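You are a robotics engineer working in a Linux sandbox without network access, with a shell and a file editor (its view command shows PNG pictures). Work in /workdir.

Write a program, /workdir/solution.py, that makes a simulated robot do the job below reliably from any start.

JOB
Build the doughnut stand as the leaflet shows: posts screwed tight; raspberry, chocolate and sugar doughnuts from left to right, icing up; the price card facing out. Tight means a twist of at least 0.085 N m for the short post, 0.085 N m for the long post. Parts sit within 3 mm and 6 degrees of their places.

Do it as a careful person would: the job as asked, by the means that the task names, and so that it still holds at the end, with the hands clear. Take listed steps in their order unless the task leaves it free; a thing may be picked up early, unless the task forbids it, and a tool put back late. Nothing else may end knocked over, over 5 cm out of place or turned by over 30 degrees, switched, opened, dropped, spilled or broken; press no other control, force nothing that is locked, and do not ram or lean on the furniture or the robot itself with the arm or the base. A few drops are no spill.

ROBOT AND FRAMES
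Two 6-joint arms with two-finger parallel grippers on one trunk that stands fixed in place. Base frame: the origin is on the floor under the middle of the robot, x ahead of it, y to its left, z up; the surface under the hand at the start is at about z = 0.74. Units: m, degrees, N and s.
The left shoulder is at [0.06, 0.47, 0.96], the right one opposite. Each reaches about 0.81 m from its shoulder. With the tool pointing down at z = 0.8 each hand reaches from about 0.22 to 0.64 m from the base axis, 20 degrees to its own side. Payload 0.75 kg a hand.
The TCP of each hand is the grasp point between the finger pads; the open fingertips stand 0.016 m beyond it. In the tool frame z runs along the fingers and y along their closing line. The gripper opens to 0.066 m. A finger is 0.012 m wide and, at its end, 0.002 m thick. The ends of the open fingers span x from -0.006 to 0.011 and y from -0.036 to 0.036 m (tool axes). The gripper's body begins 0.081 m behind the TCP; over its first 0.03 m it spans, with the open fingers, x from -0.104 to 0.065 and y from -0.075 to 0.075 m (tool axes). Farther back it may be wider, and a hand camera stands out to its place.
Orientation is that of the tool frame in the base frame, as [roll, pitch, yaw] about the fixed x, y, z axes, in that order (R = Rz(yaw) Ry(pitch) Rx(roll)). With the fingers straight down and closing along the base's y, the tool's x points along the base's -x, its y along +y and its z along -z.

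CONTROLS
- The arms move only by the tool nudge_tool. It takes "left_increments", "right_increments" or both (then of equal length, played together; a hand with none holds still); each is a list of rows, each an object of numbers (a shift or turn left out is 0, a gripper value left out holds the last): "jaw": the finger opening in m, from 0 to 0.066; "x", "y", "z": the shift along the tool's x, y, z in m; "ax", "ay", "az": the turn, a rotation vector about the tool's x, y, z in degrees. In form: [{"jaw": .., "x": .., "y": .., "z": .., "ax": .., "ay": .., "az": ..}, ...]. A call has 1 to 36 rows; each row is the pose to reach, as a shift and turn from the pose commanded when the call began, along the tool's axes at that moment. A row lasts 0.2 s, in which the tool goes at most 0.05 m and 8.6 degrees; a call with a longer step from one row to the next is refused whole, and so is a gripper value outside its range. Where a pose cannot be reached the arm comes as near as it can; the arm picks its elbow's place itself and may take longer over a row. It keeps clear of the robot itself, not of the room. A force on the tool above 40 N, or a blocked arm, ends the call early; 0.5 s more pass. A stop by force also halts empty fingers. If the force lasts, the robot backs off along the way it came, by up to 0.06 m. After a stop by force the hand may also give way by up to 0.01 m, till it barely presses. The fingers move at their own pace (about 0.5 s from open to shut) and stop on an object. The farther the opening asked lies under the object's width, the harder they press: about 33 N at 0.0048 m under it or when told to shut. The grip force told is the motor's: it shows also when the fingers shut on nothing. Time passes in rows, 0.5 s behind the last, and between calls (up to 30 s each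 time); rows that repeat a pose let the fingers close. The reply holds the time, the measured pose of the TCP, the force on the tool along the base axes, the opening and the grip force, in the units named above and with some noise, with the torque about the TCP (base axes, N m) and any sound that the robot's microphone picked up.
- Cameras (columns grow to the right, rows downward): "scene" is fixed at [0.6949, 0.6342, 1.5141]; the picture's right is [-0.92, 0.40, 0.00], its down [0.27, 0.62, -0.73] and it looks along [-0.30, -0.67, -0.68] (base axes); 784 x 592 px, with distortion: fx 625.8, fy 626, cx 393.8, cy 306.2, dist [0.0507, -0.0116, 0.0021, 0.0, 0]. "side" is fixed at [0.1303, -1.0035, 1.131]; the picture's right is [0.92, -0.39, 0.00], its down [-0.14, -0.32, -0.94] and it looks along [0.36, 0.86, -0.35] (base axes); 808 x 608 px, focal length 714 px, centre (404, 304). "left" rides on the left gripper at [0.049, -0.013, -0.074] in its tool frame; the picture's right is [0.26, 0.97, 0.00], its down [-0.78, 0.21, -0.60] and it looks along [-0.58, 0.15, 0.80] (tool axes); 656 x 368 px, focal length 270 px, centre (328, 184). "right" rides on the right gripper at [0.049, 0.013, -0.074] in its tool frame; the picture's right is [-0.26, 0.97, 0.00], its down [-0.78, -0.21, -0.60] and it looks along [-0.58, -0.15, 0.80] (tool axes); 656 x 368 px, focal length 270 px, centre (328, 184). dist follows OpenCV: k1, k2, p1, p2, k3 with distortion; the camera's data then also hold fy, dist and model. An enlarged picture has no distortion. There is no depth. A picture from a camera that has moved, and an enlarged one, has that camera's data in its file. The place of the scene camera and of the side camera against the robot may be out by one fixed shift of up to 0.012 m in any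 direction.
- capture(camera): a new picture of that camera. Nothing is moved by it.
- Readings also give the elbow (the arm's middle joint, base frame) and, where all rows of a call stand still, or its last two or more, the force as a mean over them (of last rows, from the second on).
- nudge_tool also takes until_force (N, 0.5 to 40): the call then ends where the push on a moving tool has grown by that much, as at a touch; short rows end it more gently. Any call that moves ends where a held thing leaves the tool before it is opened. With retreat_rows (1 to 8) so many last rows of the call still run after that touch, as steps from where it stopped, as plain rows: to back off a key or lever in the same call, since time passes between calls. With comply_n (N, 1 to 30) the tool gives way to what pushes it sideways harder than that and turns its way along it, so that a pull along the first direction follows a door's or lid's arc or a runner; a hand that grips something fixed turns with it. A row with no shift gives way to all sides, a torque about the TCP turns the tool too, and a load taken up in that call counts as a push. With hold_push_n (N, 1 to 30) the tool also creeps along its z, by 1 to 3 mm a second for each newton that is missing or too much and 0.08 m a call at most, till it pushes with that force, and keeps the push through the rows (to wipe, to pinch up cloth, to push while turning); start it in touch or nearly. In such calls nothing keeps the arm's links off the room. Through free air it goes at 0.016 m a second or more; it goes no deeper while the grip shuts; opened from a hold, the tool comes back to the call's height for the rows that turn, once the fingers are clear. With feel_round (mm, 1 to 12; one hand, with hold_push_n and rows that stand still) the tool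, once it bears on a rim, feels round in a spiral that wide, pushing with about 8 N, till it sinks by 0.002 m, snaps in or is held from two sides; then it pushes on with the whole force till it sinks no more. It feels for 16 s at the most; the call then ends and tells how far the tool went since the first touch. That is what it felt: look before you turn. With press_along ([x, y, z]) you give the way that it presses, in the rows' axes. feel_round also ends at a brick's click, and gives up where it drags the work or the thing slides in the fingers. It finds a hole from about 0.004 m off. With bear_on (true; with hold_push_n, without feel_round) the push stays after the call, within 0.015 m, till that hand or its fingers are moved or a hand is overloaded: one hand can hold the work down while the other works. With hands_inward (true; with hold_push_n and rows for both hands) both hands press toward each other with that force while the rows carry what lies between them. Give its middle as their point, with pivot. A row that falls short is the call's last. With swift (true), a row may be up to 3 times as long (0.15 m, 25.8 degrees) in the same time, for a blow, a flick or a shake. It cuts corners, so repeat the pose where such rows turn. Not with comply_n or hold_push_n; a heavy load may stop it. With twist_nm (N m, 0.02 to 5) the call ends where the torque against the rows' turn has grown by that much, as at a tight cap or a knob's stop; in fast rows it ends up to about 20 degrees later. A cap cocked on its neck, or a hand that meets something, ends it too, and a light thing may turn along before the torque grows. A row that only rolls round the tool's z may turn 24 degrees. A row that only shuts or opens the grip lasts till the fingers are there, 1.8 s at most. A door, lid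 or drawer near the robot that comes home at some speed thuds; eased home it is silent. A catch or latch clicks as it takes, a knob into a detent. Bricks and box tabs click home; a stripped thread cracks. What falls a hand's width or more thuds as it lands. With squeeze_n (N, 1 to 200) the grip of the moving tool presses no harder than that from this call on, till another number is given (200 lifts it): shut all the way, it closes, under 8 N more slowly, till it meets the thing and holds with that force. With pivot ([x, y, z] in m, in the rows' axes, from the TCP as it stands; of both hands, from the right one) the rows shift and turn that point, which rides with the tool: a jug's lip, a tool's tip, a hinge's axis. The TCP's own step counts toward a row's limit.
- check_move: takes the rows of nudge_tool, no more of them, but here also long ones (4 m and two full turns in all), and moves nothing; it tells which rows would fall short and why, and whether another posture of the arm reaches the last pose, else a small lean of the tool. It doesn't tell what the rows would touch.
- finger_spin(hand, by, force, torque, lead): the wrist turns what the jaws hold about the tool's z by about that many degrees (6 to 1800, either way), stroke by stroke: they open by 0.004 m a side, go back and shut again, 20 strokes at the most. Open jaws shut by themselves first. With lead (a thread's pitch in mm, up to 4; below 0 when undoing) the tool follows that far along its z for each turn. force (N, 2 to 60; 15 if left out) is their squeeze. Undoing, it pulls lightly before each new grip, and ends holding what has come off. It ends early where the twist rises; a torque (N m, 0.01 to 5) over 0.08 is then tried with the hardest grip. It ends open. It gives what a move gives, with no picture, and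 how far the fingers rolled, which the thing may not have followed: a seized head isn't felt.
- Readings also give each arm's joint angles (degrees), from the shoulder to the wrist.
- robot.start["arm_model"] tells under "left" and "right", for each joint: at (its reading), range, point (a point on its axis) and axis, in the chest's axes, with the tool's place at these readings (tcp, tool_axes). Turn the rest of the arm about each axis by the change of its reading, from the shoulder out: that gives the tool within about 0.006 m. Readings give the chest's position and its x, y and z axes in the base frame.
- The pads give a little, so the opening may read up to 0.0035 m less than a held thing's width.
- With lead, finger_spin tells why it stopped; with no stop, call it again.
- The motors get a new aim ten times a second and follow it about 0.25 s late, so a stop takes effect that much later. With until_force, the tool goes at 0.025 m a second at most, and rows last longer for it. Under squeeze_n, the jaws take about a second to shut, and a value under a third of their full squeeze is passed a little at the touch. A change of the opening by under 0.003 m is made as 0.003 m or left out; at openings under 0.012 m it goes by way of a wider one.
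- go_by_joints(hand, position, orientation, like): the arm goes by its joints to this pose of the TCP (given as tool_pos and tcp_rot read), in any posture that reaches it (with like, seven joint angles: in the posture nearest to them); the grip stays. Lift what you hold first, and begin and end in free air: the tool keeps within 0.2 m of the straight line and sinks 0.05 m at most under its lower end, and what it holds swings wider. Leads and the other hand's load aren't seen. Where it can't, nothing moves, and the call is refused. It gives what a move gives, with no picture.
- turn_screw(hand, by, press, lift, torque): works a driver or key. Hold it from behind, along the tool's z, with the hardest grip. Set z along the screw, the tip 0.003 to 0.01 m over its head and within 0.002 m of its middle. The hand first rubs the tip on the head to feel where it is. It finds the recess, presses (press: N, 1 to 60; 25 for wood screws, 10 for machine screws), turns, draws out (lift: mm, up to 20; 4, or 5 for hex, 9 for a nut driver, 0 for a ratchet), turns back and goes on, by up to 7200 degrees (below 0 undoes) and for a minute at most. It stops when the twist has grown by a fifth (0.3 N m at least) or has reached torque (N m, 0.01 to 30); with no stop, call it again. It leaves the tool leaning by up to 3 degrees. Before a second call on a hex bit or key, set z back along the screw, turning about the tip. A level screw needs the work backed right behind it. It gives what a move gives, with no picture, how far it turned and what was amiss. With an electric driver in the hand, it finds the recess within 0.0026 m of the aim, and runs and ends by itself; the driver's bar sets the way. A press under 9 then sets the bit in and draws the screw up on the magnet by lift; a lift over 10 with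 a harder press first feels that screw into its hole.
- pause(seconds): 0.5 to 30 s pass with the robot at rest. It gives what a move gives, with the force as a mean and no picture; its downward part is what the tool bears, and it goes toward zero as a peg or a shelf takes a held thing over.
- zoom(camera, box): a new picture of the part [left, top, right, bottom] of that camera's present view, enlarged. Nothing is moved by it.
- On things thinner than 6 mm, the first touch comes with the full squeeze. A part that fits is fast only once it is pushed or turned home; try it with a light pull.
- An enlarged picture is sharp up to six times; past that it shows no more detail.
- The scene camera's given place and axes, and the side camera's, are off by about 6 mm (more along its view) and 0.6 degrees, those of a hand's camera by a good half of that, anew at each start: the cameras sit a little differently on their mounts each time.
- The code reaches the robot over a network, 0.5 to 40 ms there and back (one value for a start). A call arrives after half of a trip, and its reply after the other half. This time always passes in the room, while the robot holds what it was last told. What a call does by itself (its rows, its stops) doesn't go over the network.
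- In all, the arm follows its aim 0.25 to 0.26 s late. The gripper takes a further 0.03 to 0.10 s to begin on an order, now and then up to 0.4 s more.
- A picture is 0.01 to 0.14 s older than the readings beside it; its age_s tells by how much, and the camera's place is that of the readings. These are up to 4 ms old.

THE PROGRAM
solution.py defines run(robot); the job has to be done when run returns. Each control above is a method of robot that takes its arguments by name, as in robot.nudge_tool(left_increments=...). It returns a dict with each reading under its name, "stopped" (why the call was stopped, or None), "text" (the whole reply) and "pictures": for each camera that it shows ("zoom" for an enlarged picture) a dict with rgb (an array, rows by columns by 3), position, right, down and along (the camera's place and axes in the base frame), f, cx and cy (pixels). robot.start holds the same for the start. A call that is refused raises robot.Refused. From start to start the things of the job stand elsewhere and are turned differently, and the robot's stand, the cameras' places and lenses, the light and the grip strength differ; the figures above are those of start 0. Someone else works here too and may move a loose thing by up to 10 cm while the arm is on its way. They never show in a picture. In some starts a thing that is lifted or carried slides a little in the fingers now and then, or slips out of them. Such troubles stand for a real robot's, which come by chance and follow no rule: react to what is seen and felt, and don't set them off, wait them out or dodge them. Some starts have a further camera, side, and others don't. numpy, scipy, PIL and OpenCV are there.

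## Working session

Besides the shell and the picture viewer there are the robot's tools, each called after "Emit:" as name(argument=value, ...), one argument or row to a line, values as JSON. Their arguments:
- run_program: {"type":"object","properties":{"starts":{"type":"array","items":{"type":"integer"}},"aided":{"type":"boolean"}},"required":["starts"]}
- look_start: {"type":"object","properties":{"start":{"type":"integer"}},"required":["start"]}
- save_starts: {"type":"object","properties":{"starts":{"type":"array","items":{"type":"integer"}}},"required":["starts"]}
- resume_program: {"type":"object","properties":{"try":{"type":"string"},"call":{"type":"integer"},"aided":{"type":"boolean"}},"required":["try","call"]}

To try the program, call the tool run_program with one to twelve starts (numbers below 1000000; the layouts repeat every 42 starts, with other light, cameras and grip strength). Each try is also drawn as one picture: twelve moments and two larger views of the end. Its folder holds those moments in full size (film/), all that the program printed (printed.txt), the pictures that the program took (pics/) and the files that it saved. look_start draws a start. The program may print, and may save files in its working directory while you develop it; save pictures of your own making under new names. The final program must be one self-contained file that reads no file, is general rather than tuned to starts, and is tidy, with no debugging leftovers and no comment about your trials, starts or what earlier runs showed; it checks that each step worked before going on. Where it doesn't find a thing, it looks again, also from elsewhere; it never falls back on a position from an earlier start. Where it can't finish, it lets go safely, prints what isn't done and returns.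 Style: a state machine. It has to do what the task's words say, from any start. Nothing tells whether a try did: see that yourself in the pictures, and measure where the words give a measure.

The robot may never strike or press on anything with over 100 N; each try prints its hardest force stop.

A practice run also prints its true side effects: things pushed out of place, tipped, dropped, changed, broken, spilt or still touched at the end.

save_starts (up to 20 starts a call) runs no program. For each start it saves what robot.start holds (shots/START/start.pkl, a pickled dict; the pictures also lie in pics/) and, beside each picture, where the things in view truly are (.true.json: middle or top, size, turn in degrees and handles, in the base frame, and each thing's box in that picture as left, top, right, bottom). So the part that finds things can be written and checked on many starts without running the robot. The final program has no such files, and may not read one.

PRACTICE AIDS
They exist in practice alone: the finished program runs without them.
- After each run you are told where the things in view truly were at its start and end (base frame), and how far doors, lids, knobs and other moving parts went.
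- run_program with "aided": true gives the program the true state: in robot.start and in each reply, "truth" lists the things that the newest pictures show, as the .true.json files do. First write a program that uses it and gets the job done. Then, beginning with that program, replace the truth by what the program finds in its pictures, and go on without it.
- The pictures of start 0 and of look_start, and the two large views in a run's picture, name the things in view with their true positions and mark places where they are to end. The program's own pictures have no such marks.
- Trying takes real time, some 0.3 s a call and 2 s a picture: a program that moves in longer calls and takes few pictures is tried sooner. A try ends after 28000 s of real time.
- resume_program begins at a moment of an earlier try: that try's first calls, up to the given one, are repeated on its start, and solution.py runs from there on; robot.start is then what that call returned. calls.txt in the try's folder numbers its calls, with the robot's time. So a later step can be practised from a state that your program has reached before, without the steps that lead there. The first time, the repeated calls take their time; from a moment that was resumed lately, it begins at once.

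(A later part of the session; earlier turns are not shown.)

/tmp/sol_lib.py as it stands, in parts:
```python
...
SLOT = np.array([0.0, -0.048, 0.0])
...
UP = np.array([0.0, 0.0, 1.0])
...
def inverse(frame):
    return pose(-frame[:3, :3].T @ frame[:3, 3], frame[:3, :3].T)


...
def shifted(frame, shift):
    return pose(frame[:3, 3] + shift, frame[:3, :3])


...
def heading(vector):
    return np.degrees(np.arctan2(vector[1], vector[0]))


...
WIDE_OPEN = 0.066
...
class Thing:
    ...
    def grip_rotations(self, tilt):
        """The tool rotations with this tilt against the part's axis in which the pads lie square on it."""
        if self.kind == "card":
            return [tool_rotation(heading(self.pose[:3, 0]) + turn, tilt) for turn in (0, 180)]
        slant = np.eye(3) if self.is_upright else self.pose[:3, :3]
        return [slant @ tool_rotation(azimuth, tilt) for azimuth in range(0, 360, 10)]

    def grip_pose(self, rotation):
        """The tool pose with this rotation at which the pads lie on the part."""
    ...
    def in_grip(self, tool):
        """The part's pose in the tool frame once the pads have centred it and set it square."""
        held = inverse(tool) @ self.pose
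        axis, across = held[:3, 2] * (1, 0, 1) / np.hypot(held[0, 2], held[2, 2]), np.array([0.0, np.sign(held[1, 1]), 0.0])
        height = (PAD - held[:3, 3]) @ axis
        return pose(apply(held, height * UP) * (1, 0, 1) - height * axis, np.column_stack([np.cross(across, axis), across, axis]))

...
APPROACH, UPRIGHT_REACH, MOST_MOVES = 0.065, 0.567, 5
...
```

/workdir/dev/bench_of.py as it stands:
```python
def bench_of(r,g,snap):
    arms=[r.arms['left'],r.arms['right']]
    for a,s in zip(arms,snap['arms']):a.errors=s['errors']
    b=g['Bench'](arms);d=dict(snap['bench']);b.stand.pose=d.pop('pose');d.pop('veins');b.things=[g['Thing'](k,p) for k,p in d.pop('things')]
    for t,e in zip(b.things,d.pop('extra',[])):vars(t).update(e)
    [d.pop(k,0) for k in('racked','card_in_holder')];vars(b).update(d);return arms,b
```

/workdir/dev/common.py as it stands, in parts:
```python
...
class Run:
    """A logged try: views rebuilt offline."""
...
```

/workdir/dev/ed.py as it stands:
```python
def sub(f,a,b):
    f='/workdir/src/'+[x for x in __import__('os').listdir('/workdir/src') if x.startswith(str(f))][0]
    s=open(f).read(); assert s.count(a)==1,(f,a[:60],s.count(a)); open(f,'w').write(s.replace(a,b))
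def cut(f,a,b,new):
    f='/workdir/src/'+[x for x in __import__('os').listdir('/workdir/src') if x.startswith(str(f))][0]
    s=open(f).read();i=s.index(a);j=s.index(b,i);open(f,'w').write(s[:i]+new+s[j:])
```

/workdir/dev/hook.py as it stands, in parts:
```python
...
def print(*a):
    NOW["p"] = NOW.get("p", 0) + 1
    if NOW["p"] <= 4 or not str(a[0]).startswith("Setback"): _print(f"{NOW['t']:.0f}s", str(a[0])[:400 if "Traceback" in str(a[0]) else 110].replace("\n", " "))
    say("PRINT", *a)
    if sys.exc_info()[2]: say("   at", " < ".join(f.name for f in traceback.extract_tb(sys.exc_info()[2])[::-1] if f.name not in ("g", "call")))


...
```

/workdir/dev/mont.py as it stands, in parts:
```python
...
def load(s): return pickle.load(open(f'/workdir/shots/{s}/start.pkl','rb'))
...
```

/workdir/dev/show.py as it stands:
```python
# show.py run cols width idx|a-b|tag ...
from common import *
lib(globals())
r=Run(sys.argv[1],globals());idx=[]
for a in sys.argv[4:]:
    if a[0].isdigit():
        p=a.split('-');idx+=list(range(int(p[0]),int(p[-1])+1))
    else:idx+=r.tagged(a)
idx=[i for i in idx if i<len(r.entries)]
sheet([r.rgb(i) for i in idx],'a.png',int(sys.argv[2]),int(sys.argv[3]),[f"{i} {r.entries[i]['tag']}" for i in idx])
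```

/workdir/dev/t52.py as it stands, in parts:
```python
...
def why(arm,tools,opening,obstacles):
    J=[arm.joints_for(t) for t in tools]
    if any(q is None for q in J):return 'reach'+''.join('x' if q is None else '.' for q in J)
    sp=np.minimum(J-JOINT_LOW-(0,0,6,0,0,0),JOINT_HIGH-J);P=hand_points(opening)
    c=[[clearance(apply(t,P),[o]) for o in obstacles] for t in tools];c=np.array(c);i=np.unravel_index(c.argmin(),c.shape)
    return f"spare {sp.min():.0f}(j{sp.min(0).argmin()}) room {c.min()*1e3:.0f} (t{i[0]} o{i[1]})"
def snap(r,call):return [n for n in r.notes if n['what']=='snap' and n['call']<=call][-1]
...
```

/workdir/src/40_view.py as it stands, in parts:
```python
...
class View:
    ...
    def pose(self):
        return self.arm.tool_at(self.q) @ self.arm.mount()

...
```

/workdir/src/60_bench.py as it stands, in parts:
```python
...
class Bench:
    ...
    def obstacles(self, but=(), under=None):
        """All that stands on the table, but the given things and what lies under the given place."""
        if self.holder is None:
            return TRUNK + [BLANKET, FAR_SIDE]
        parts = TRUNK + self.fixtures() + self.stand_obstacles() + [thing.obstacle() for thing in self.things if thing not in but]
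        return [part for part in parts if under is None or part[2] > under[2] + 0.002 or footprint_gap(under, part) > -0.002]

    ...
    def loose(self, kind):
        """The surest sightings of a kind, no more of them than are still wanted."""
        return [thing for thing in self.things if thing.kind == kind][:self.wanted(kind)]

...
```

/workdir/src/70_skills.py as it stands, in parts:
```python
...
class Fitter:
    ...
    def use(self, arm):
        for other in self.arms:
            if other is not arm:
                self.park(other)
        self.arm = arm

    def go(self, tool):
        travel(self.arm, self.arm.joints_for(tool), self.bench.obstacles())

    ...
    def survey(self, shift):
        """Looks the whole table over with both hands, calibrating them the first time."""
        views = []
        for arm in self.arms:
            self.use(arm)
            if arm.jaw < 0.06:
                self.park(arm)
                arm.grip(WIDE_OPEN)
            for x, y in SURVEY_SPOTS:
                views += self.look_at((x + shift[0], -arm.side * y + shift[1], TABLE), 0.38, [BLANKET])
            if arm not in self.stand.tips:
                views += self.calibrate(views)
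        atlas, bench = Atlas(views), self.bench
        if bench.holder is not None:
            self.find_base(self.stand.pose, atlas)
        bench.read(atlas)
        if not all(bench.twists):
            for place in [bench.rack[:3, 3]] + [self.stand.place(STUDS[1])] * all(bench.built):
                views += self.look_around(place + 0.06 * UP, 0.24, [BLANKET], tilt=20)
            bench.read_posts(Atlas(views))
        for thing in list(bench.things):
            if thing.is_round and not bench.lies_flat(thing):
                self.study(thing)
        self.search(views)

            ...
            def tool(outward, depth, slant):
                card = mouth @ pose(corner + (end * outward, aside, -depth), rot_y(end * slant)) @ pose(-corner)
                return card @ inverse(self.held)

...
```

```bash
cd /workdir/dev && python3 - <<'E'
import pickle,numpy as np
L=pickle.load(open('/workdir/runs/039_start27/log.pkl','rb'))
for e in L:
    if e['kind']=='call' and (1126<=e['n']<=1150):
        r=e['reply']; h='right' if 'right_increments' in e['kw'] else 'left'
        rows=e['kw'].get(h+'_increments')
        d=[x for x in (e['truth'] or []) if 'choc' in x['name'] and x['centre'][1]>0.0]
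        print(e['n'],e['name'],h,len(rows) if rows else '',r.get('t'),r.get(h+'_tool_pos'),r.get(h+'_tcp_rot'),r.get(h+'_opening'),r.get(h+'_grip_force'),r.get(h+'_force'),(r.get('stopped') or '')[:30],r.get('sound') or '',[(x['centre'],x.get('tilt')) for x in d], {k:v for k,v in e['kw'].items() if 'incr' not in k})
E
python3 show.py 039_start27 3 520 253-256; cat ../src/30_arm.py | sed -n 95,270p
```

```text
1126 nudge_tool right 1 1699.8 [0.3792, 0.0677, 0.7983] [180.0, 20.0, -117.5] 0.0464 3.8 [-2.3, -5.8, 1.4]   [([0.38, 0.068, 0.788], 1)] {}
1127 nudge_tool right 1 1700.5 [0.3779, 0.0686, 0.7988] [179.6, 20.0, -117.4] 0.0464 4.0 [-1.3, -2.9, -0.4]   [([0.378, 0.069, 0.788], 1)] {}
1128 nudge_tool right 1 1701.2 [0.3784, 0.0688, 0.799] [179.8, 20.2, -117.3] 0.0464 4.4 [-0.3, 0.5, -0.4]   [([0.379, 0.07, 0.789], 1)] {}
1129 nudge_tool right 1 1702.0 [0.3789, 0.0692, 0.7994] [179.8, 20.3, -117.3] 0.0464 4.8 [1.0, 0.6, -0.9]   [([0.38, 0.07, 0.789], 1)] {}
1130 nudge_tool right 1 1702.7 [0.379, 0.0692, 0.7995] [179.8, 20.3, -117.3] 0.0464 4.9 [0.6, 0.6, -1.0]   [([0.38, 0.07, 0.789], 1)] {}
1131 nudge_tool right 1 1703.4 [0.3793, 0.0696, 0.7998] [179.9, 20.5, -117.4] 0.0464 3.9 [1.5, 1.4, -1.1]   [([0.38, 0.07, 0.789], 2)] {}
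1132 nudge_tool right 4 1704.7 [0.3779, 0.0681, 0.7958] [179.7, 20.4, -117.5] 0.0659 0.0 [4.4, 5.6, -2.0]   [([0.38, 0.07, 0.787], 0)] {'squeeze_n': 3.0}
1133 nudge_tool right 4 1706.1 [0.3715, 0.0558, 0.8296] [179.8, 20.1, -117.4] 0.0659 0.1 [3.1, 5.4, -1.9]   [([0.38, 0.07, 0.787], 0)] {}
1134 nudge_tool right 25 1711.7 [0.3467, 0.0691, 0.8903] [-179.4, -16.6, 31.5] 0.0659 0.1 [-4.6, -7.9, -0.8]   [([0.38, 0.07, 0.787], 0)] {}
1135 capture left  None None None None None None   [([0.38, 0.07, 0.787], 0)] {'camera': 'right'}
1136 nudge_tool right 36 1720.4 [0.3185, -0.5545, 1.0553] [-179.2, 1.6, -175.1] 0.0659 0.0 [3.9, -0.3, 1.2]   [([0.38, 0.07, 0.787], 0)] {}
1137 nudge_tool right 5 1721.9 [0.265, -0.5713, 1.0498] [179.1, 0.6, 161.7] 0.0659 0.2 [2.6, -1.6, 2.1]   [([0.38, 0.07, 0.787], 0)] {}
1138 nudge_tool left 28 1728.2 [0.3514, 0.0687, 0.8367] [175.6, 39.7, 156.7] 0.0355 0.1 [-0.3, -0.3, 1.8]   [([0.38, 0.07, 0.787], 0)] {}
1139 capture left  None None None None None None   [([0.38, 0.07, 0.787], 0)] {'camera': 'left'}
1140 nudge_tool left 6 1730.1 [0.3683, 0.0588, 0.815] [176.1, 40.2, 156.5] 0.0357 1.0 [-5.1, 5.6, 9.3]   [([0.382, 0.068, 0.786], 1)] {}
1141 nudge_tool left 8 1732.2 [0.3728, 0.0542, 0.8122] [175.8, 40.8, 155.8] 0.0359 1.5 [-8.5, 7.5, 16.6]   [([0.382, 0.068, 0.784], 0)] {}
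1142 nudge_tool left 2 1733.2 [0.3727, 0.0545, 0.8107] [176.1, 40.3, 155.7] 0.0355 0.0 [-4.6, 2.7, 15.6]   [([0.382, 0.068, 0.783], 0)] {}
1143 nudge_tool left 2 1734.2 [0.373, 0.0545, 0.8108] [176.3, 40.4, 156.1] 0.0353 0.1 [-7.1, 0.4, 17.4]   [([0.382, 0.068, 0.783], 0)] {}
1144 nudge_tool left 2 1735.2 [0.3729, 0.0544, 0.8106] [176.0, 40.6, 155.7] 0.0355 0.3 [-7.4, 0.3, 19.4]   [([0.382, 0.068, 0.783], 0)] {}
1145 nudge_tool left 2 1736.1 [0.3728, 0.0545, 0.8105] [175.8, 40.5, 155.4] 0.0355 0.0 [-5.2, 0.8, 18.7]   [([0.382, 0.068, 0.783], 0)] {}
1146 nudge_tool left 9 1738.4 [0.378, 0.0589, 0.8123] [176.0, 40.4, 156.5] 0.0133 8.6 [-0.6, 0.8, 3.3]   [([0.383, 0.068, 0.785], 0)] {'squeeze_n': 3.0}
1147 pause left  1739.9 [0.3781, 0.0588, 0.8121] [176.1, 40.4, 156.5] 0.0135 4.1 [-0.5, 1.4, 2.9]   [([0.383, 0.068, 0.785], 0)] {'seconds': 1.0}
1148 nudge_tool left 3 1741.0 [0.3784, 0.059, 0.8119] [176.3, 40.3, 156.7] 0.0222 0.1 [-1.6, 0.0, 1.9]   [([0.383, 0.07, 0.786], 1)] {'squeeze_n': 200}
1149 nudge_tool left 7 1742.9 [0.3623, 0.0719, 0.838] [176.4, 39.8, 157.6] 0.0222 0.1 [12.4, -11.8, -11.2]   [([0.366, 0.082, 0.811], 1)] {}
1150 nudge_tool left 24 1748.3 [0.2544, 0.5785, 1.0468] [176.4, -1.0, -163.0] 0.0224 0.0 [2.7, 1.1, 0.9]   [([0.245, 0.57, 1.028], 40)] {}
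        return total

    def tool_at(self, q, errors=None):
        return self.forward(q + self.joint_errors(q, self.errors if errors is None else errors))

    def mount(self, errors=None):
        return self.nominal_mount @ from_twist((self.errors if errors is None else errors)[9:])

    def joints_for(self, tool):
        """The readings at which the tool truly has this pose, or None if it is out of reach."""
        q = self.backward(tool)
        if q is None:
            return None
        q = q - self.joint_errors(q - self.joint_errors(q, self.errors), self.errors)
        return q if np.all(q > JOINT_LOW) and np.all(q < JOINT_HIGH) else None

    @property
    def tool(self):
        return self.tool_at(self.q)

    def bearing(self, place):
        return heading(np.asarray(place)[:2] - self.shoulder[:2])

    def take_reading(self, reply):
        """Fuses the rounded joint angles with the finer readings of the tool and the elbow."""
        q = np.delete(np.array(reply[self.hand + "_joint angles"], float), 2)
        turn = Rotation.from_euler("xyz", reply[self.hand + "_tcp_rot"], degrees=True).as_matrix()
        tool, points, axes = self.chain(q)
        at_tool = np.radians(np.cross(axes, tool[:3, 3] - points).T)
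        at_elbow = np.radians(np.cross(axes, points[2] - points).T) * (np.arange(6) < 2)
        metre = 700.0
        slopes = np.vstack([np.eye(6), axes.T, metre * at_tool, metre * at_elbow])
        misses = np.r_[np.zeros(6), to_twist(pose(rotation=turn @ tool[:3, :3].T))[3:],
                       metre * (reply[self.hand + "_tool_pos"] - tool[:3, 3]),
                       metre * (reply[self.hand + "_elbow"] - points[2])]
        self.q = q + np.linalg.lstsq(slopes, misses, rcond=None)[0]
        self.opening = reply[self.hand + "_opening"]
        self.reply = reply

    # ---- motion
    def lag(self, q, way):
        """How far each joint ends from its command when it moves the given way (-1, 0 or 1)."""
        shoulder, elbow, wrist = self.weight_torques(q)
        sag = np.array([0.0, 0.165 * shoulder, 0.15 * elbow, 0.0, 0.1 + 0.3 * wrist, 0.0])
        friction = np.array([0.30, 0.108 * abs(shoulder), 0.42, 0.18, 0.22, 0.40])
        trim = np.where(way == 0, self.lag_trim.mean(1), self.lag_trim[np.arange(6), (way > 0).astype(int)])
        return sag - way * friction + trim

    def sync(self):
        """Makes the commanded pose known again, without moving."""
        command = self.q - self.lag(self.q, np.zeros(6))
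        command[2] = max(command[2], JOINT_LOW[2] - 6.0)
        tool = self.forward(command)
        self.take_reading(self.robot.go_by_joints(
            hand=self.hand, position=tool[:3, 3].tolist(), like=np.insert(command, 2, 0.0).tolist(),
            orientation=Rotation.from_matrix(tool[:3, :3]).as_euler("xyz", degrees=True).tolist()))
        self.command = command

    def nudge(self, twists, **options):
        rows = [dict(zip(("x", "y", "z", "ax", "ay", "az"), map(float, twist)), jaw=min(float(self.jaw), WIDE_OPEN))
                for twist in twists]
        self.command = None
        self.take_reading(self.robot.nudge_tool(**{self.hand + "_increments": rows}, **options))
        if "out of reach" in self.reply["text"]:
            raise Setback(f"the {self.hand} arm fell short of a pose")

    def send(self, commands, **options):
        """Plays joint commands, a row each, with rows put in between where a step is too long."""
        if self.command is None:
            self.sync()
        rows = [self.command]
        for command in commands:
            step = to_twist(inverse(self.forward(rows[-1])) @ self.forward(command))
            parts = int(max(np.linalg.norm(step[:3]) / 0.045, np.linalg.norm(step[3:]) / 8.0)) + 1
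            rows += list(np.linspace(rows[-1], command, parts + 1)[1:])
        for first in range(1, len(rows), 36):
            origin = inverse(self.forward(self.command))
            batch = rows[first:first + 36]
            self.nudge([to_twist(origin @ self.forward(row)) for row in batch], **options)
            if self.reply["stopped"]:
                raise Setback(f"the {self.hand} arm was stopped: {self.reply['stopped']}")
            self.command = batch[-1]

    def follow(self, path, learn=True, rest=0):
        """Leads the joints along a path, commanding each ahead by its friction."""
        if self.command is None:
            self.sync()
        way, anchor, commands = np.zeros(6), self.q.copy(), []
        for q in path:
            moving = np.abs(q - anchor) > (0.04, 0.07, 0.08, 0.1, 0.1, 0.3)
            way = np.where(moving, np.sign(q - anchor), way)
            anchor = np.where(moving, q, anchor)
            commands.append(q - self.lag(q, way))
        self.send(commands + commands[-1:] * rest)
        miss = self.q - path[-1]
        if learn and np.abs(miss).max() < 2.0:
            for joint in np.flatnonzero(way):
                self.lag_trim[joint, int(way[joint] > 0)] += 0.4 * miss[joint]
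            self.lag_trim = np.clip(self.lag_trim, -0.7, 0.7)

    def line_path(self, start, goal, speed):
        """Joints along a straight line of the tool, a row apart; None if a part is out of reach."""
        twist = to_twist(inverse(start) @ goal)
        rows = int(max(np.linalg.norm(twist[:3]) / (0.2 * speed), np.linalg.norm(twist[3:]) / 5.0)) + 1
        path = [self.joints_for(start @ from_twist(twist * (row + 1) / rows)) for row in range(rows)]
        return None if any(q is None for q in path) else path

    def line(self, goal, speed=0.05, **options):
        path = self.line_path(self.tool, goal, speed)
        if path is None:
            raise Setback(f"a pose is out of the {self.hand} arm's reach")
        self.follow(path, **options)

    def glide(self, corners, speed=0.2):
        """Runs through joint corners with a soft start and a soft stop."""
        corners = np.array([self.q] + list(corners))
        tools = [self.forward(q) for q in corners]
        steps = [to_twist(inverse(a) @ b) for a, b in zip(tools, tools[1:])]
        rows = np.cumsum([0.0] + [max(np.linalg.norm(step[:3]) / (0.2 * speed), np.linalg.norm(step[3:]) / 7.5,
                                      np.abs(turn).max() / 7.5, 1e-3)
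                                  for step, turn in zip(steps, np.diff(corners, axis=0))])
        count = int(np.ceil(rows[-1])) + 3
        paces = np.minimum(1.0, np.minimum(np.arange(1, count + 1), np.arange(count, 0, -1)) / 3.0)
        stations = np.cumsum(paces) / paces.sum() * rows[-1]
        self.follow([np.array([np.interp(s, rows, column) for column in corners.T]) for s in stations], rest=1)

    def settle(self, goal, point=FINGERTIP, level=0.0007, height=0.001, tries=8):
        """Corrects the pose until a point of the tool is within the tolerances of its place."""
        for _ in range(tries):
            miss = apply(self.tool, point) - apply(goal, point)
            if np.hypot(miss[0], miss[1]) <= level and abs(miss[2]) <= height:
                return True
            self.line(goal)
        return False

    def grip(self, opening, squeeze=200, rows=3):
        """Sets the fingers while the arm stands still."""
        self.jaw = opening
        if self.command is None:
            self.nudge(np.zeros((rows, 6)), squeeze_n=squeeze)
        else:
            self.send([self.q - self.lag(self.q, np.zeros(6))] * rows, squeeze_n=squeeze)

    def roll(self, degrees, pace=20.0, **options):
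        """Turns the tool about its own axis; tells whether the turn ran to its end."""
        if self.command is None:
            self.sync()
        angles, command = np.linspace(0, degrees, int(abs(degrees) / pace) + 2)[1:], self.command
        self.nudge([(0, 0, 0, 0, 0, angle) for angle in angles], **options)
        self.command = None if self.reply["stopped"] else command + np.eye(6)[5] * self.side * degrees
        return not self.reply["stopped"]

    def haul(self, shift):
        """Pulls a heavy load along a level line, bearing a part of its weight, for as far as the arm's strength goes."""
        start, length = self.tool, np.linalg.norm(shift)
        force, progress = 4.0 * shift / length + 6.0 * UP, []
        while len(progress) < 8 or progress[-1] > progress[-8] + 0.003:
            progress.append((self.tool[:3, 3] - start[:3, 3]) @ shift / length)
            behind, aim = (shifted(start, shift * min(1.0, (progress[-1] + ahead) / length) + 0.002 * UP) for ahead in (0.0, 0.01))
            origin, q = self.joints_for(behind), self.joints_for(aim)
            if progress[-1] > length - 0.004 or self.opening < 0.001 or origin is None or q is None:
                return
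            _, points, axes = self.chain(q)
            free = q - self.lag(q, np.sign(q - origin) * (np.abs(q - origin) > 0.1))
            give = COMPLIANCE[:, None] * np.cross(axes, aim[:3, 3] - points)
            while flat_distance(self.forward(free + give @ force)[:3, 3], self.forward(self.q)[:3, 3]) > MOST_LEAD:
                force[:2] *= 0.95
            self.send(np.linspace(self.command, free + give @ force, 3)[1:])
            force += (200.0, 200.0, 1500.0) * (aim[:3, 3] - self.tool[:3, 3])
            force[2] = np.clip(force[2], -3.0, 20.0)

    # ---- the hand's camera
    def look(self):
        return View(self.robot.capture(camera=self.hand)["pictures"][self.hand], self)
```

View /workdir/out/a.png

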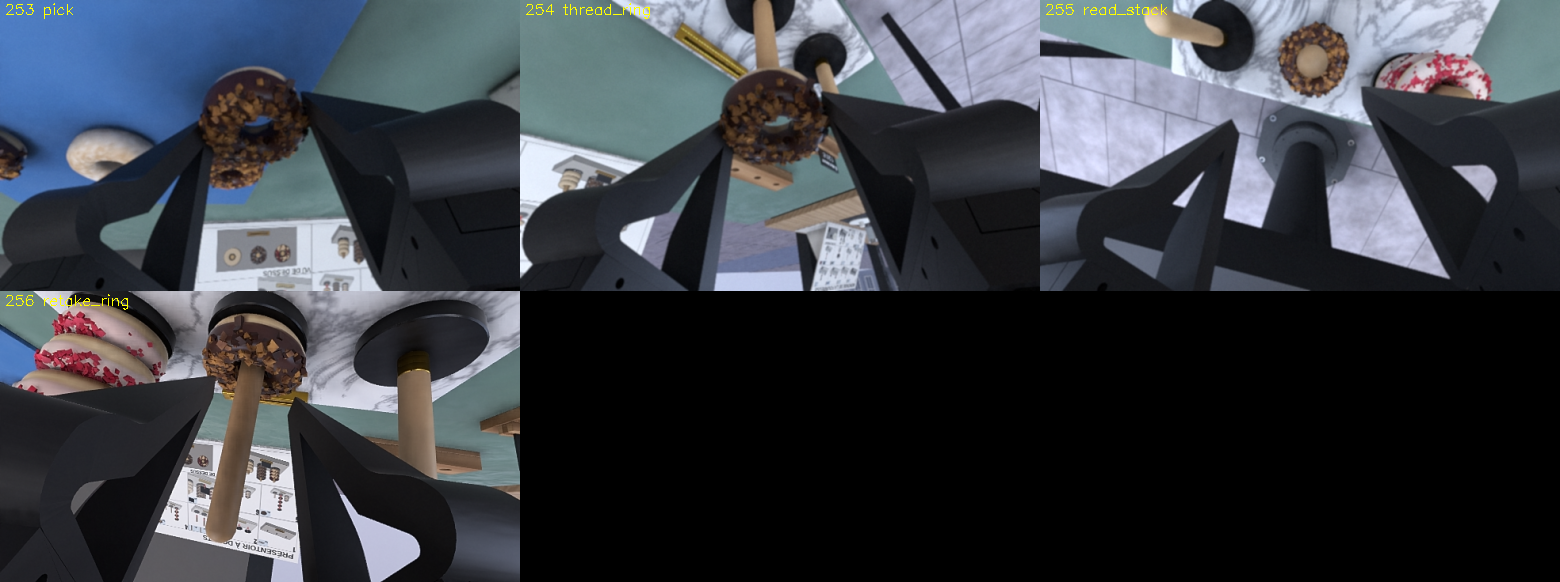

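```bash
cd /workdir/dev && cat > e.py <<'E'
from ed import *
sub(70,"""        self.use(arm)
        self.go(grip @ pose((0.0, 0.0, -0.04)))
""","""        self.use(arm)
        arm.jaw = WIDE_OPEN
        self.go(grip @ pose((0.0, 0.0, -0.04)))
""")
E
python3 e.py; python3 show.py 039_start20 3 520 251-251 264-268 2>&1 | tail -1; cat bench_of.py; sed -n 1,30p t52.py; cat ../src/40_view.py | sed -n 1,110p
```

```text
def bench_of(r,g,snap):
    arms=[r.arms['left'],r.arms['right']]
    for a,s in zip(arms,snap['arms']):a.errors=s['errors']
    b=g['Bench'](arms);d=dict(snap['bench']);b.stand.pose=d.pop('pose');d.pop('veins');b.things=[g['Thing'](k,p) for k,p in d.pop('things')]
    for t,e in zip(b.things,d.pop('extra',[])):vars(t).update(e)
    [d.pop(k,0) for k in('racked','card_in_holder')];vars(b).update(d);return arms,b
from common import *
from bench_of import *
lib(globals())
def why(arm,tools,opening,obstacles):
    J=[arm.joints_for(t) for t in tools]
    if any(q is None for q in J):return 'reach'+''.join('x' if q is None else '.' for q in J)
    sp=np.minimum(J-JOINT_LOW-(0,0,6,0,0,0),JOINT_HIGH-J);P=hand_points(opening)
    c=[[clearance(apply(t,P),[o]) for o in obstacles] for t in tools];c=np.array(c);i=np.unravel_index(c.argmin(),c.shape)
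    return f"spare {sp.min():.0f}(j{sp.min(0).argmin()}) room {c.min()*1e3:.0f} (t{i[0]} o{i[1]})"
def snap(r,call):return [n for n in r.notes if n['what']=='snap' and n['call']<=call][-1]
if __name__=='__main__':
    r=Run('036_start27',globals());arms,b=bench_of(r,globals(),snap(r,259));t=b.loose('disc')[0];print(t.place,b.leaflet[:3,3],b.rack[:3,3])
    ob=b.obstacles(but=[t],under=t.place)
    for tilt in(38,45,50,55,60):
        for az in(-50,-40,-30,-20,-10,0,10):
            g=t.grip_pose(tool_rotation(az,tilt));print(tilt,az,why(arms[0],[g@pose((0,0,-k)) for k in(0,.02,APPROACH)]+[shifted(g,.04*UP)],.066,ob),end=' | ')
        print()
    r=Run('036_start24',globals());s=snap(r,860);arms,b=bench_of(r,globals(),s);held=s['held'];print(to_twist(held))
    for x in(0,-.085,.085):
        tg=b.stand.pose@pose(SLOT+(x,0,0));tool=tg@inverse(held);print(x,why(arms[0],[tool,shifted(tool,.02*UP),shifted(tool,.05*UP),shifted(tool,.033*UP),tool@pose((0,0,-.04))],.015,b.obstacles(under=tg[:3,3])),arms[0].backward(tool))
    r=Run('036_start17',globals());r2=Run('036_start29',globals())
    sheet([r.rgb(48),r.rgb(49),r2.rgb(166),r2.rgb(167),r2.rgb(168)],'a.png',3,520)
# ---------------------------------------------------------------- pictures
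TABLE_TINT = np.array([-0.16, -0.08])   # log(red / green) and log(blue / green) of the table in white light


def picture_pose(picture):
    u, _, v = np.linalg.svd(np.array([picture["right"], picture["down"], picture["along"]], float).T)
    return pose(picture["position"], u @ v)


def ramp(values, zero, one):
    return np.clip((values - zero) / (one - zero), 0.0, 1.0)


class View:
    """A picture of a hand's camera, with that camera's pose and colour ratings for each pixel."""

    def __init__(self, picture, arm):
        self.rgb = np.asarray(picture["rgb"])
        self.focal = picture["f"]
        self.centre = np.array([picture["cx"], picture["cy"]]) - 0.5
        self.arm, self.q, self.opening = arm, arm.q.copy(), arm.opening
        self.smooth = cv2.GaussianBlur(self.rgb.astype(np.float32), (0, 0), 0.8)
        self.open = self.beside_fingers()
        self.red, self.blue, self.light = self.balance()

    @property
    def pose(self):
        return self.arm.tool_at(self.q) @ self.arm.mount()

    def project(self, points, camera=None):
        local = apply(inverse(self.pose if camera is None else camera), points)
        return local[..., :2] / np.maximum(local[..., 2:], 1e-3) * self.focal + self.centre

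    def sample(self, image, pixels):
        pixels = np.clip(pixels, -1e4, 1e4).astype(np.float32)
        return cv2.remap(image, pixels[..., 0], pixels[..., 1], cv2.INTER_LINEAR)

    def merit(self):
        """How well each pixel shows the table: near, steep and unhidden counts most."""
        rows, columns = np.indices(self.open.shape, np.float32)
        across, down = (columns - self.centre[0]) / self.focal, (rows - self.centre[1]) / self.focal
        x, y, z, height = self.pose[2]
        steep = np.maximum(-(x * across + y * down + z) / np.sqrt(across ** 2 + down ** 2 + 1), 0.01)
        return (self.open * ramp(steep, 0.35, 0.9) / ((height - TABLE) / steep + 0.1) ** 2).astype(np.float32)

    def beside(self, shapes, camera=None):
        """The pixels that none of these convex shapes covers."""
        mask = np.ones(self.rgb.shape[:2], np.uint8)
        for shape in shapes:
            cv2.fillConvexPoly(mask, cv2.convexHull(np.clip(self.project(shape, camera), -2e4, 2e4).astype(np.int32)), 0)
        return mask

    def beside_fingers(self):
        mask = self.beside([finger_section(near, side, self.opening) + finger_section(far, side, self.opening)
                            for side in (-1, 1) for near, far in zip(FINGER, FINGER[1:])], self.arm.mount())
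        margin = int(self.focal * (0.015 if self.arm.errors.any() else 0.06))
        return cv2.erode(mask, np.ones((2 * margin + 1,) * 2, np.uint8)).astype(np.float32)

    def balance(self):
        """The pixels' red and blue tint and their lightness, without the colour cast that the table shows."""
        logs = np.log(self.smooth + 4.0)
        tint = np.stack([logs[..., 0] - logs[..., 1], logs[..., 2] - logs[..., 1]], -1)
        greenish = ((tint.sum(-1) < -0.13) & (np.abs(tint[..., 0] - tint[..., 1] + 0.05) < 0.33) & (tint[..., 0] < 0.04)
                    & (self.smooth[..., 1] > 60) & (self.open > 0))
        known = self.arm.table_tint
        if greenish.mean() > (0.25 if known is not None else 0.02):
            known = np.r_[np.median(tint[greenish], axis=0), np.median(self.smooth[..., 1][greenish])]
        elif known is None:
            known = np.r_[TABLE_TINT, 130.0]
        self.arm.table_tint = known
        red, blue = np.moveaxis((tint - known[:2] + TABLE_TINT).astype(np.float32), -1, 0)
        return red, blue, self.smooth[..., 1] / np.float32(known[2])

    # ---- ratings from 0 to 1 for each pixel
    @property
    def warmth(self):
        return self.red - self.blue

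    @property
    def table(self):
        warmth = self.warmth
        return (ramp(self.red + self.blue, -0.09, -0.15) * ramp(warmth, 0.14, 0.08) * ramp(warmth, -0.38, -0.30)
                * ramp(self.light, 0.25, 0.35))

    @property
    def tray(self):
        return ramp(self.warmth, -0.33, -0.43) * ramp(self.light, 0.15, 0.25)

    @property
    def ground(self):
        return np.maximum(self.table, self.tray)

    @property
    def white(self):
        return ramp(np.abs(self.red + self.blue), 0.14, 0.09) * ramp(np.abs(self.warmth), 0.2, 0.13) * ramp(self.light, 0.6, 0.8)

    @property
    def plain(self):
        return np.maximum(self.ground, self.white)

    @property
    def warm(self):
        return ramp(self.warmth, 0.10, 0.18) * ramp(self.red, -0.04, 0.01)

    @property
    def brass(self):
        return ramp(self.blue, -0.65, -0.85) * ramp(self.red + 0.4 * self.blue, 0.05, -0.05)

    @property
    def dark(self):
```

View /workdir/out/a.png

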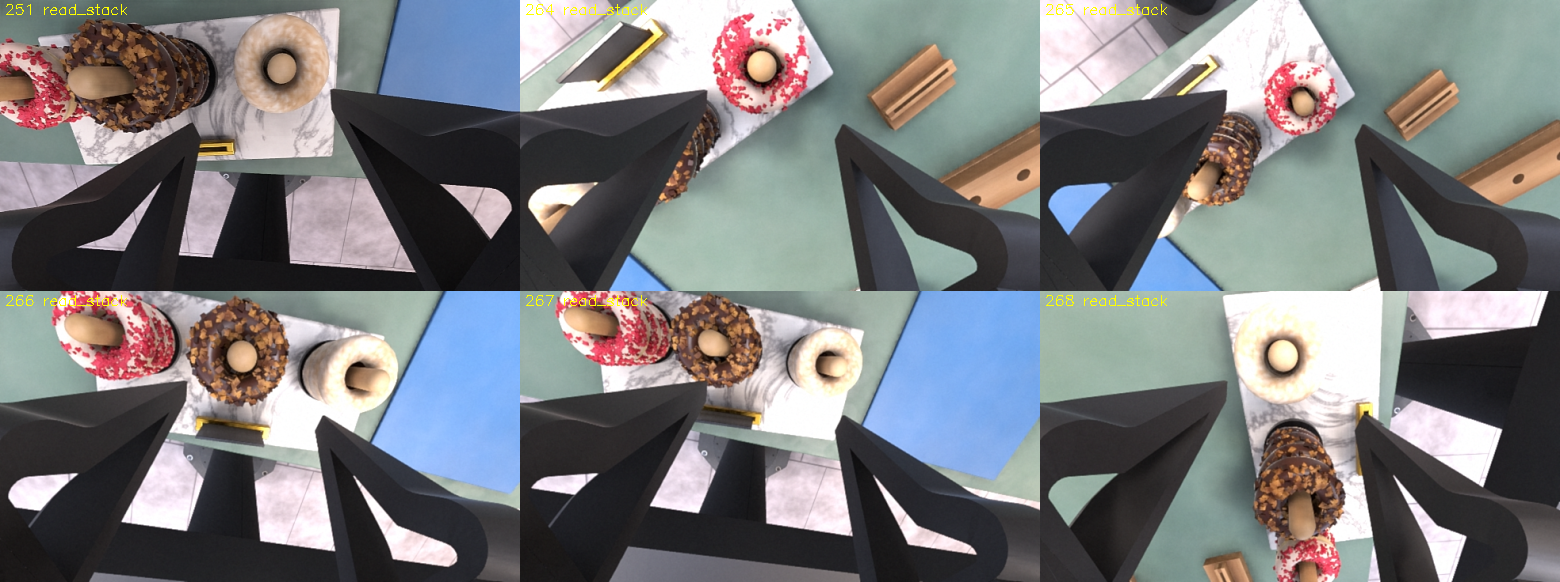

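```bash
cd /workdir/dev && sed -n 110,195p ../src/40_view.py; cat > t61.py <<'E'
from t52 import *
r=Run('039_start30',globals());s=snap(r,1136);arms,b=bench_of(r,globals(),s)
t=b.loose('card')[0];print(t.place,heading(t.pose[:3,0]),b.stand.pose[:3,3],heading(b.stand.pose[:3,0]))
tg=b.stand.pose@pose(SLOT)
for arm in arms:
  for tilt in(0,-12,12,24):
    for rot in t.grip_rotations(tilt):
        g=t.grip_pose(rot);held=t.in_grip(g);tool=tg@inverse(held)
        print(arm.hand,tilt,round(heading(-rot[:,0])),'pick',why(arm,[g@pose((0,0,-k)) for k in(0,.02,APPROACH)]+[shifted(g,.04*UP)],.036,b.obstacles(but=[t],under=t.place)),
          '| put',round(heading(-tool[:3,0])),why(arm,[tool,shifted(tool,.02*UP),shifted(tool,.05*UP),shifted(tool,.033*UP),tool@pose((0,0,-.04))],.015,b.obstacles(but=[t],under=tg[:3,3])))
E
python3 t61.py
```

```text
    def dark(self):
        return ramp(self.light, 0.72, 0.55) * (1 - self.ground) * ramp(self.warmth, 0.25, 0.15)

    @property
    def crimson(self):
        return ramp(self.red, 0.5, 0.8) * ramp(self.blue, -0.15, 0.0) * ramp(self.red + np.log(self.light + 0.01), -0.4, -0.1)


def outline(view, camera, shape, count):
    """Points on the outline of a convex shape, their pixels and the outward normals there."""
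    pixels = view.project(shape, camera)
    hull = cv2.convexHull(pixels.astype(np.float32), returnPoints=False)[:, 0]
    after = np.roll(hull, -1)
    edges = pixels[after] - pixels[hull]
    lengths = np.linalg.norm(edges, axis=1) + 1e-9
    ends = np.cumsum(lengths)
    stations = (np.arange(count) + 0.5) / count * ends[-1]
    index = np.searchsorted(ends, stations)
    part = (1 - (ends[index] - stations) / lengths[index])[:, None]
    points = shape[hull[index]] * (1 - part) + shape[after[index]] * part
    normals = edges[index][:, ::-1] * (1, -1) / lengths[index, None]
    placed = view.project(points, camera)
    outward = np.sign(np.sum(normals * (placed - pixels[hull].mean(0)), axis=1))
    return points, placed, normals * outward[:, None]


def find_edges(view, pixels, normals, reach, inside, outside):
    """Seeks along each normal the step from inside to outside; gives its pixel and whether it is there."""
    band = int(np.clip(view.focal / 45, 6, 14))
    steps = np.arange(-reach - band - 2, reach + band + 2.1, 0.5)
    lines = pixels[:, None] + steps[None, :, None] * normals[:, None]
    within = ndimage.uniform_filter1d(view.sample(inside, lines), band, axis=1)
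    without = ndimage.uniform_filter1d(view.sample(outside, lines), band, axis=1)
    shift = band // 2 + 2
    score = np.roll(within, shift, axis=1) * np.roll(without, -shift, axis=1)
    slope = np.linalg.norm(np.gradient(view.sample(view.smooth, lines), axis=1), axis=2)
    slope *= view.sample(view.open, lines) > 0.99
    rating = ramp(score, 0.3, 0.7) * slope * (np.abs(steps) <= reach) * (1 - 0.3 * np.abs(steps) / reach)
    best = np.clip(rating.argmax(1), 1, len(steps) - 2)
    each = np.arange(len(pixels))
    before, peak, after = (slope[each, best + k] for k in (-1, 0, 1))
    fine = np.clip(0.5 * (before - after) / np.minimum(before - 2 * peak + after, -1e-3), -1, 1)
    return pixels + (steps[best] + 0.5 * fine)[:, None] * normals, rating[each, best] > 1.0


def fit_shape(views, shape, guess, spread, rate, reaches, frame=None, count=120, keep=None):
    """Fits a convex shape's pose to its outlines in the views.

    spread: how far the pose may leave the guess, along and about its own axes (m, degrees).
    rate: gives a view's ratings of the inside and the outside. reaches: search widths (m), wide to narrow.
    frame: gives a view's camera pose in the frame of the fit; the base frame if left out.
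    Returns the pose and the share of the outline in view that agrees with it.
    """
    spread, state, support = np.asarray(spread, float), np.zeros(6), 0.0
    cameras = [view.pose if frame is None else frame(view) for view in views]
    ratings = [rate(view) for view in views]
    for reach in reaches:
        placed, found, in_view = guess @ from_twist(state * spread), [], 0
        for view, camera, (inside, outside) in zip(views, cameras, ratings):
            points, pixels, normals = outline(view, inverse(placed) @ camera, shape, count)
            pixel_size = np.linalg.norm(apply(placed, points.mean(0)) - camera[:3, 3]) / view.focal
            hits, good = find_edges(view, pixels, normals, np.clip(reach / pixel_size, 2, 150), inside, outside)
            wanted = view.sample(view.open, pixels[None])[0] > 0.99
            if keep is not None:
                wanted &= keep(points)
            good &= wanted
            in_view += wanted.sum()
            found.append((view, camera, points[good], hits[good], normals[good] * pixel_size))
        if sum(len(entry[2]) for entry in found) < 10:
            return guess, 0.0
        noise = max(reach / 6, 0.0003)

        def misses(x):
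            moved = guess @ from_twist(x * spread)
            return np.concatenate([np.sum((view.project(apply(moved, points), camera) - hits) * scale, axis=1)
                                   for view, camera, points, hits, scale in found])

        def residuals(x):
            scaled = misses(x) / noise
            return np.r_[np.sign(scaled) * np.sqrt(np.log1p(scaled ** 2)), x]

        state = least_squares(residuals, state, method="lm", diff_step=None, max_nfev=120).x
        support = np.sum(np.abs(misses(state)) < max(reach / 2, 0.0008)) / max(in_view, count / 3)
    return guess @ from_twist(state * spread), support


[0.32 0.31 0.75] -56.0 [0.38 0.02 0.77] 135.12676258043777
left 0 -56 pick spare 31(j4) room 22 (t0 o5) | put 135 reachxxxxx
left 0 124 pick spare 9(j5) room 22 (t0 o5) | put -45 spare 21(j1) room 7 (t0 o10)
left -12 -56 pick spare 43(j2) room 22 (t0 o5) | put 135 reachxxxxx
left -12 124 pick spare 17(j4) room 22 (t0 o5) | put -45 spare -6(j2) room 8 (t0 o10)
left 12 -56 pick spare 17(j4) room 20 (t0 o5) | put 135 reachxxxxx
left 12 124 pick spare 2(j5) room 20 (t0 o5) | put -45 spare 29(j1) room 8 (t0 o10)
left 24 -56 pick spare 8(j4) room 19 (t0 o5) | put 135 reachxxxxx
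left 24 124 pick reachxxxx | put -45 spare 24(j4) room 9 (t0 o11)
right 0 -56 pick reachxxxx | put 135 reachxxxxx
right 0 124 pick reachxxxx | put -45 reachxxxxx
right -12 -56 pick reachxxxx | put 135 reachxxxxx
right -12 124 pick reachxxxx | put -45 reachxxxxx
right 12 -56 pick reachxxxx | put 135 reachxxxxx
right 12 124 pick reachxxxx | put -45 reachxxxxx
right 24 -56 pick reachxxxx | put 135 reachxxxxx
right 24 124 pick reachxxxx | put -45 reachxxxxx
```

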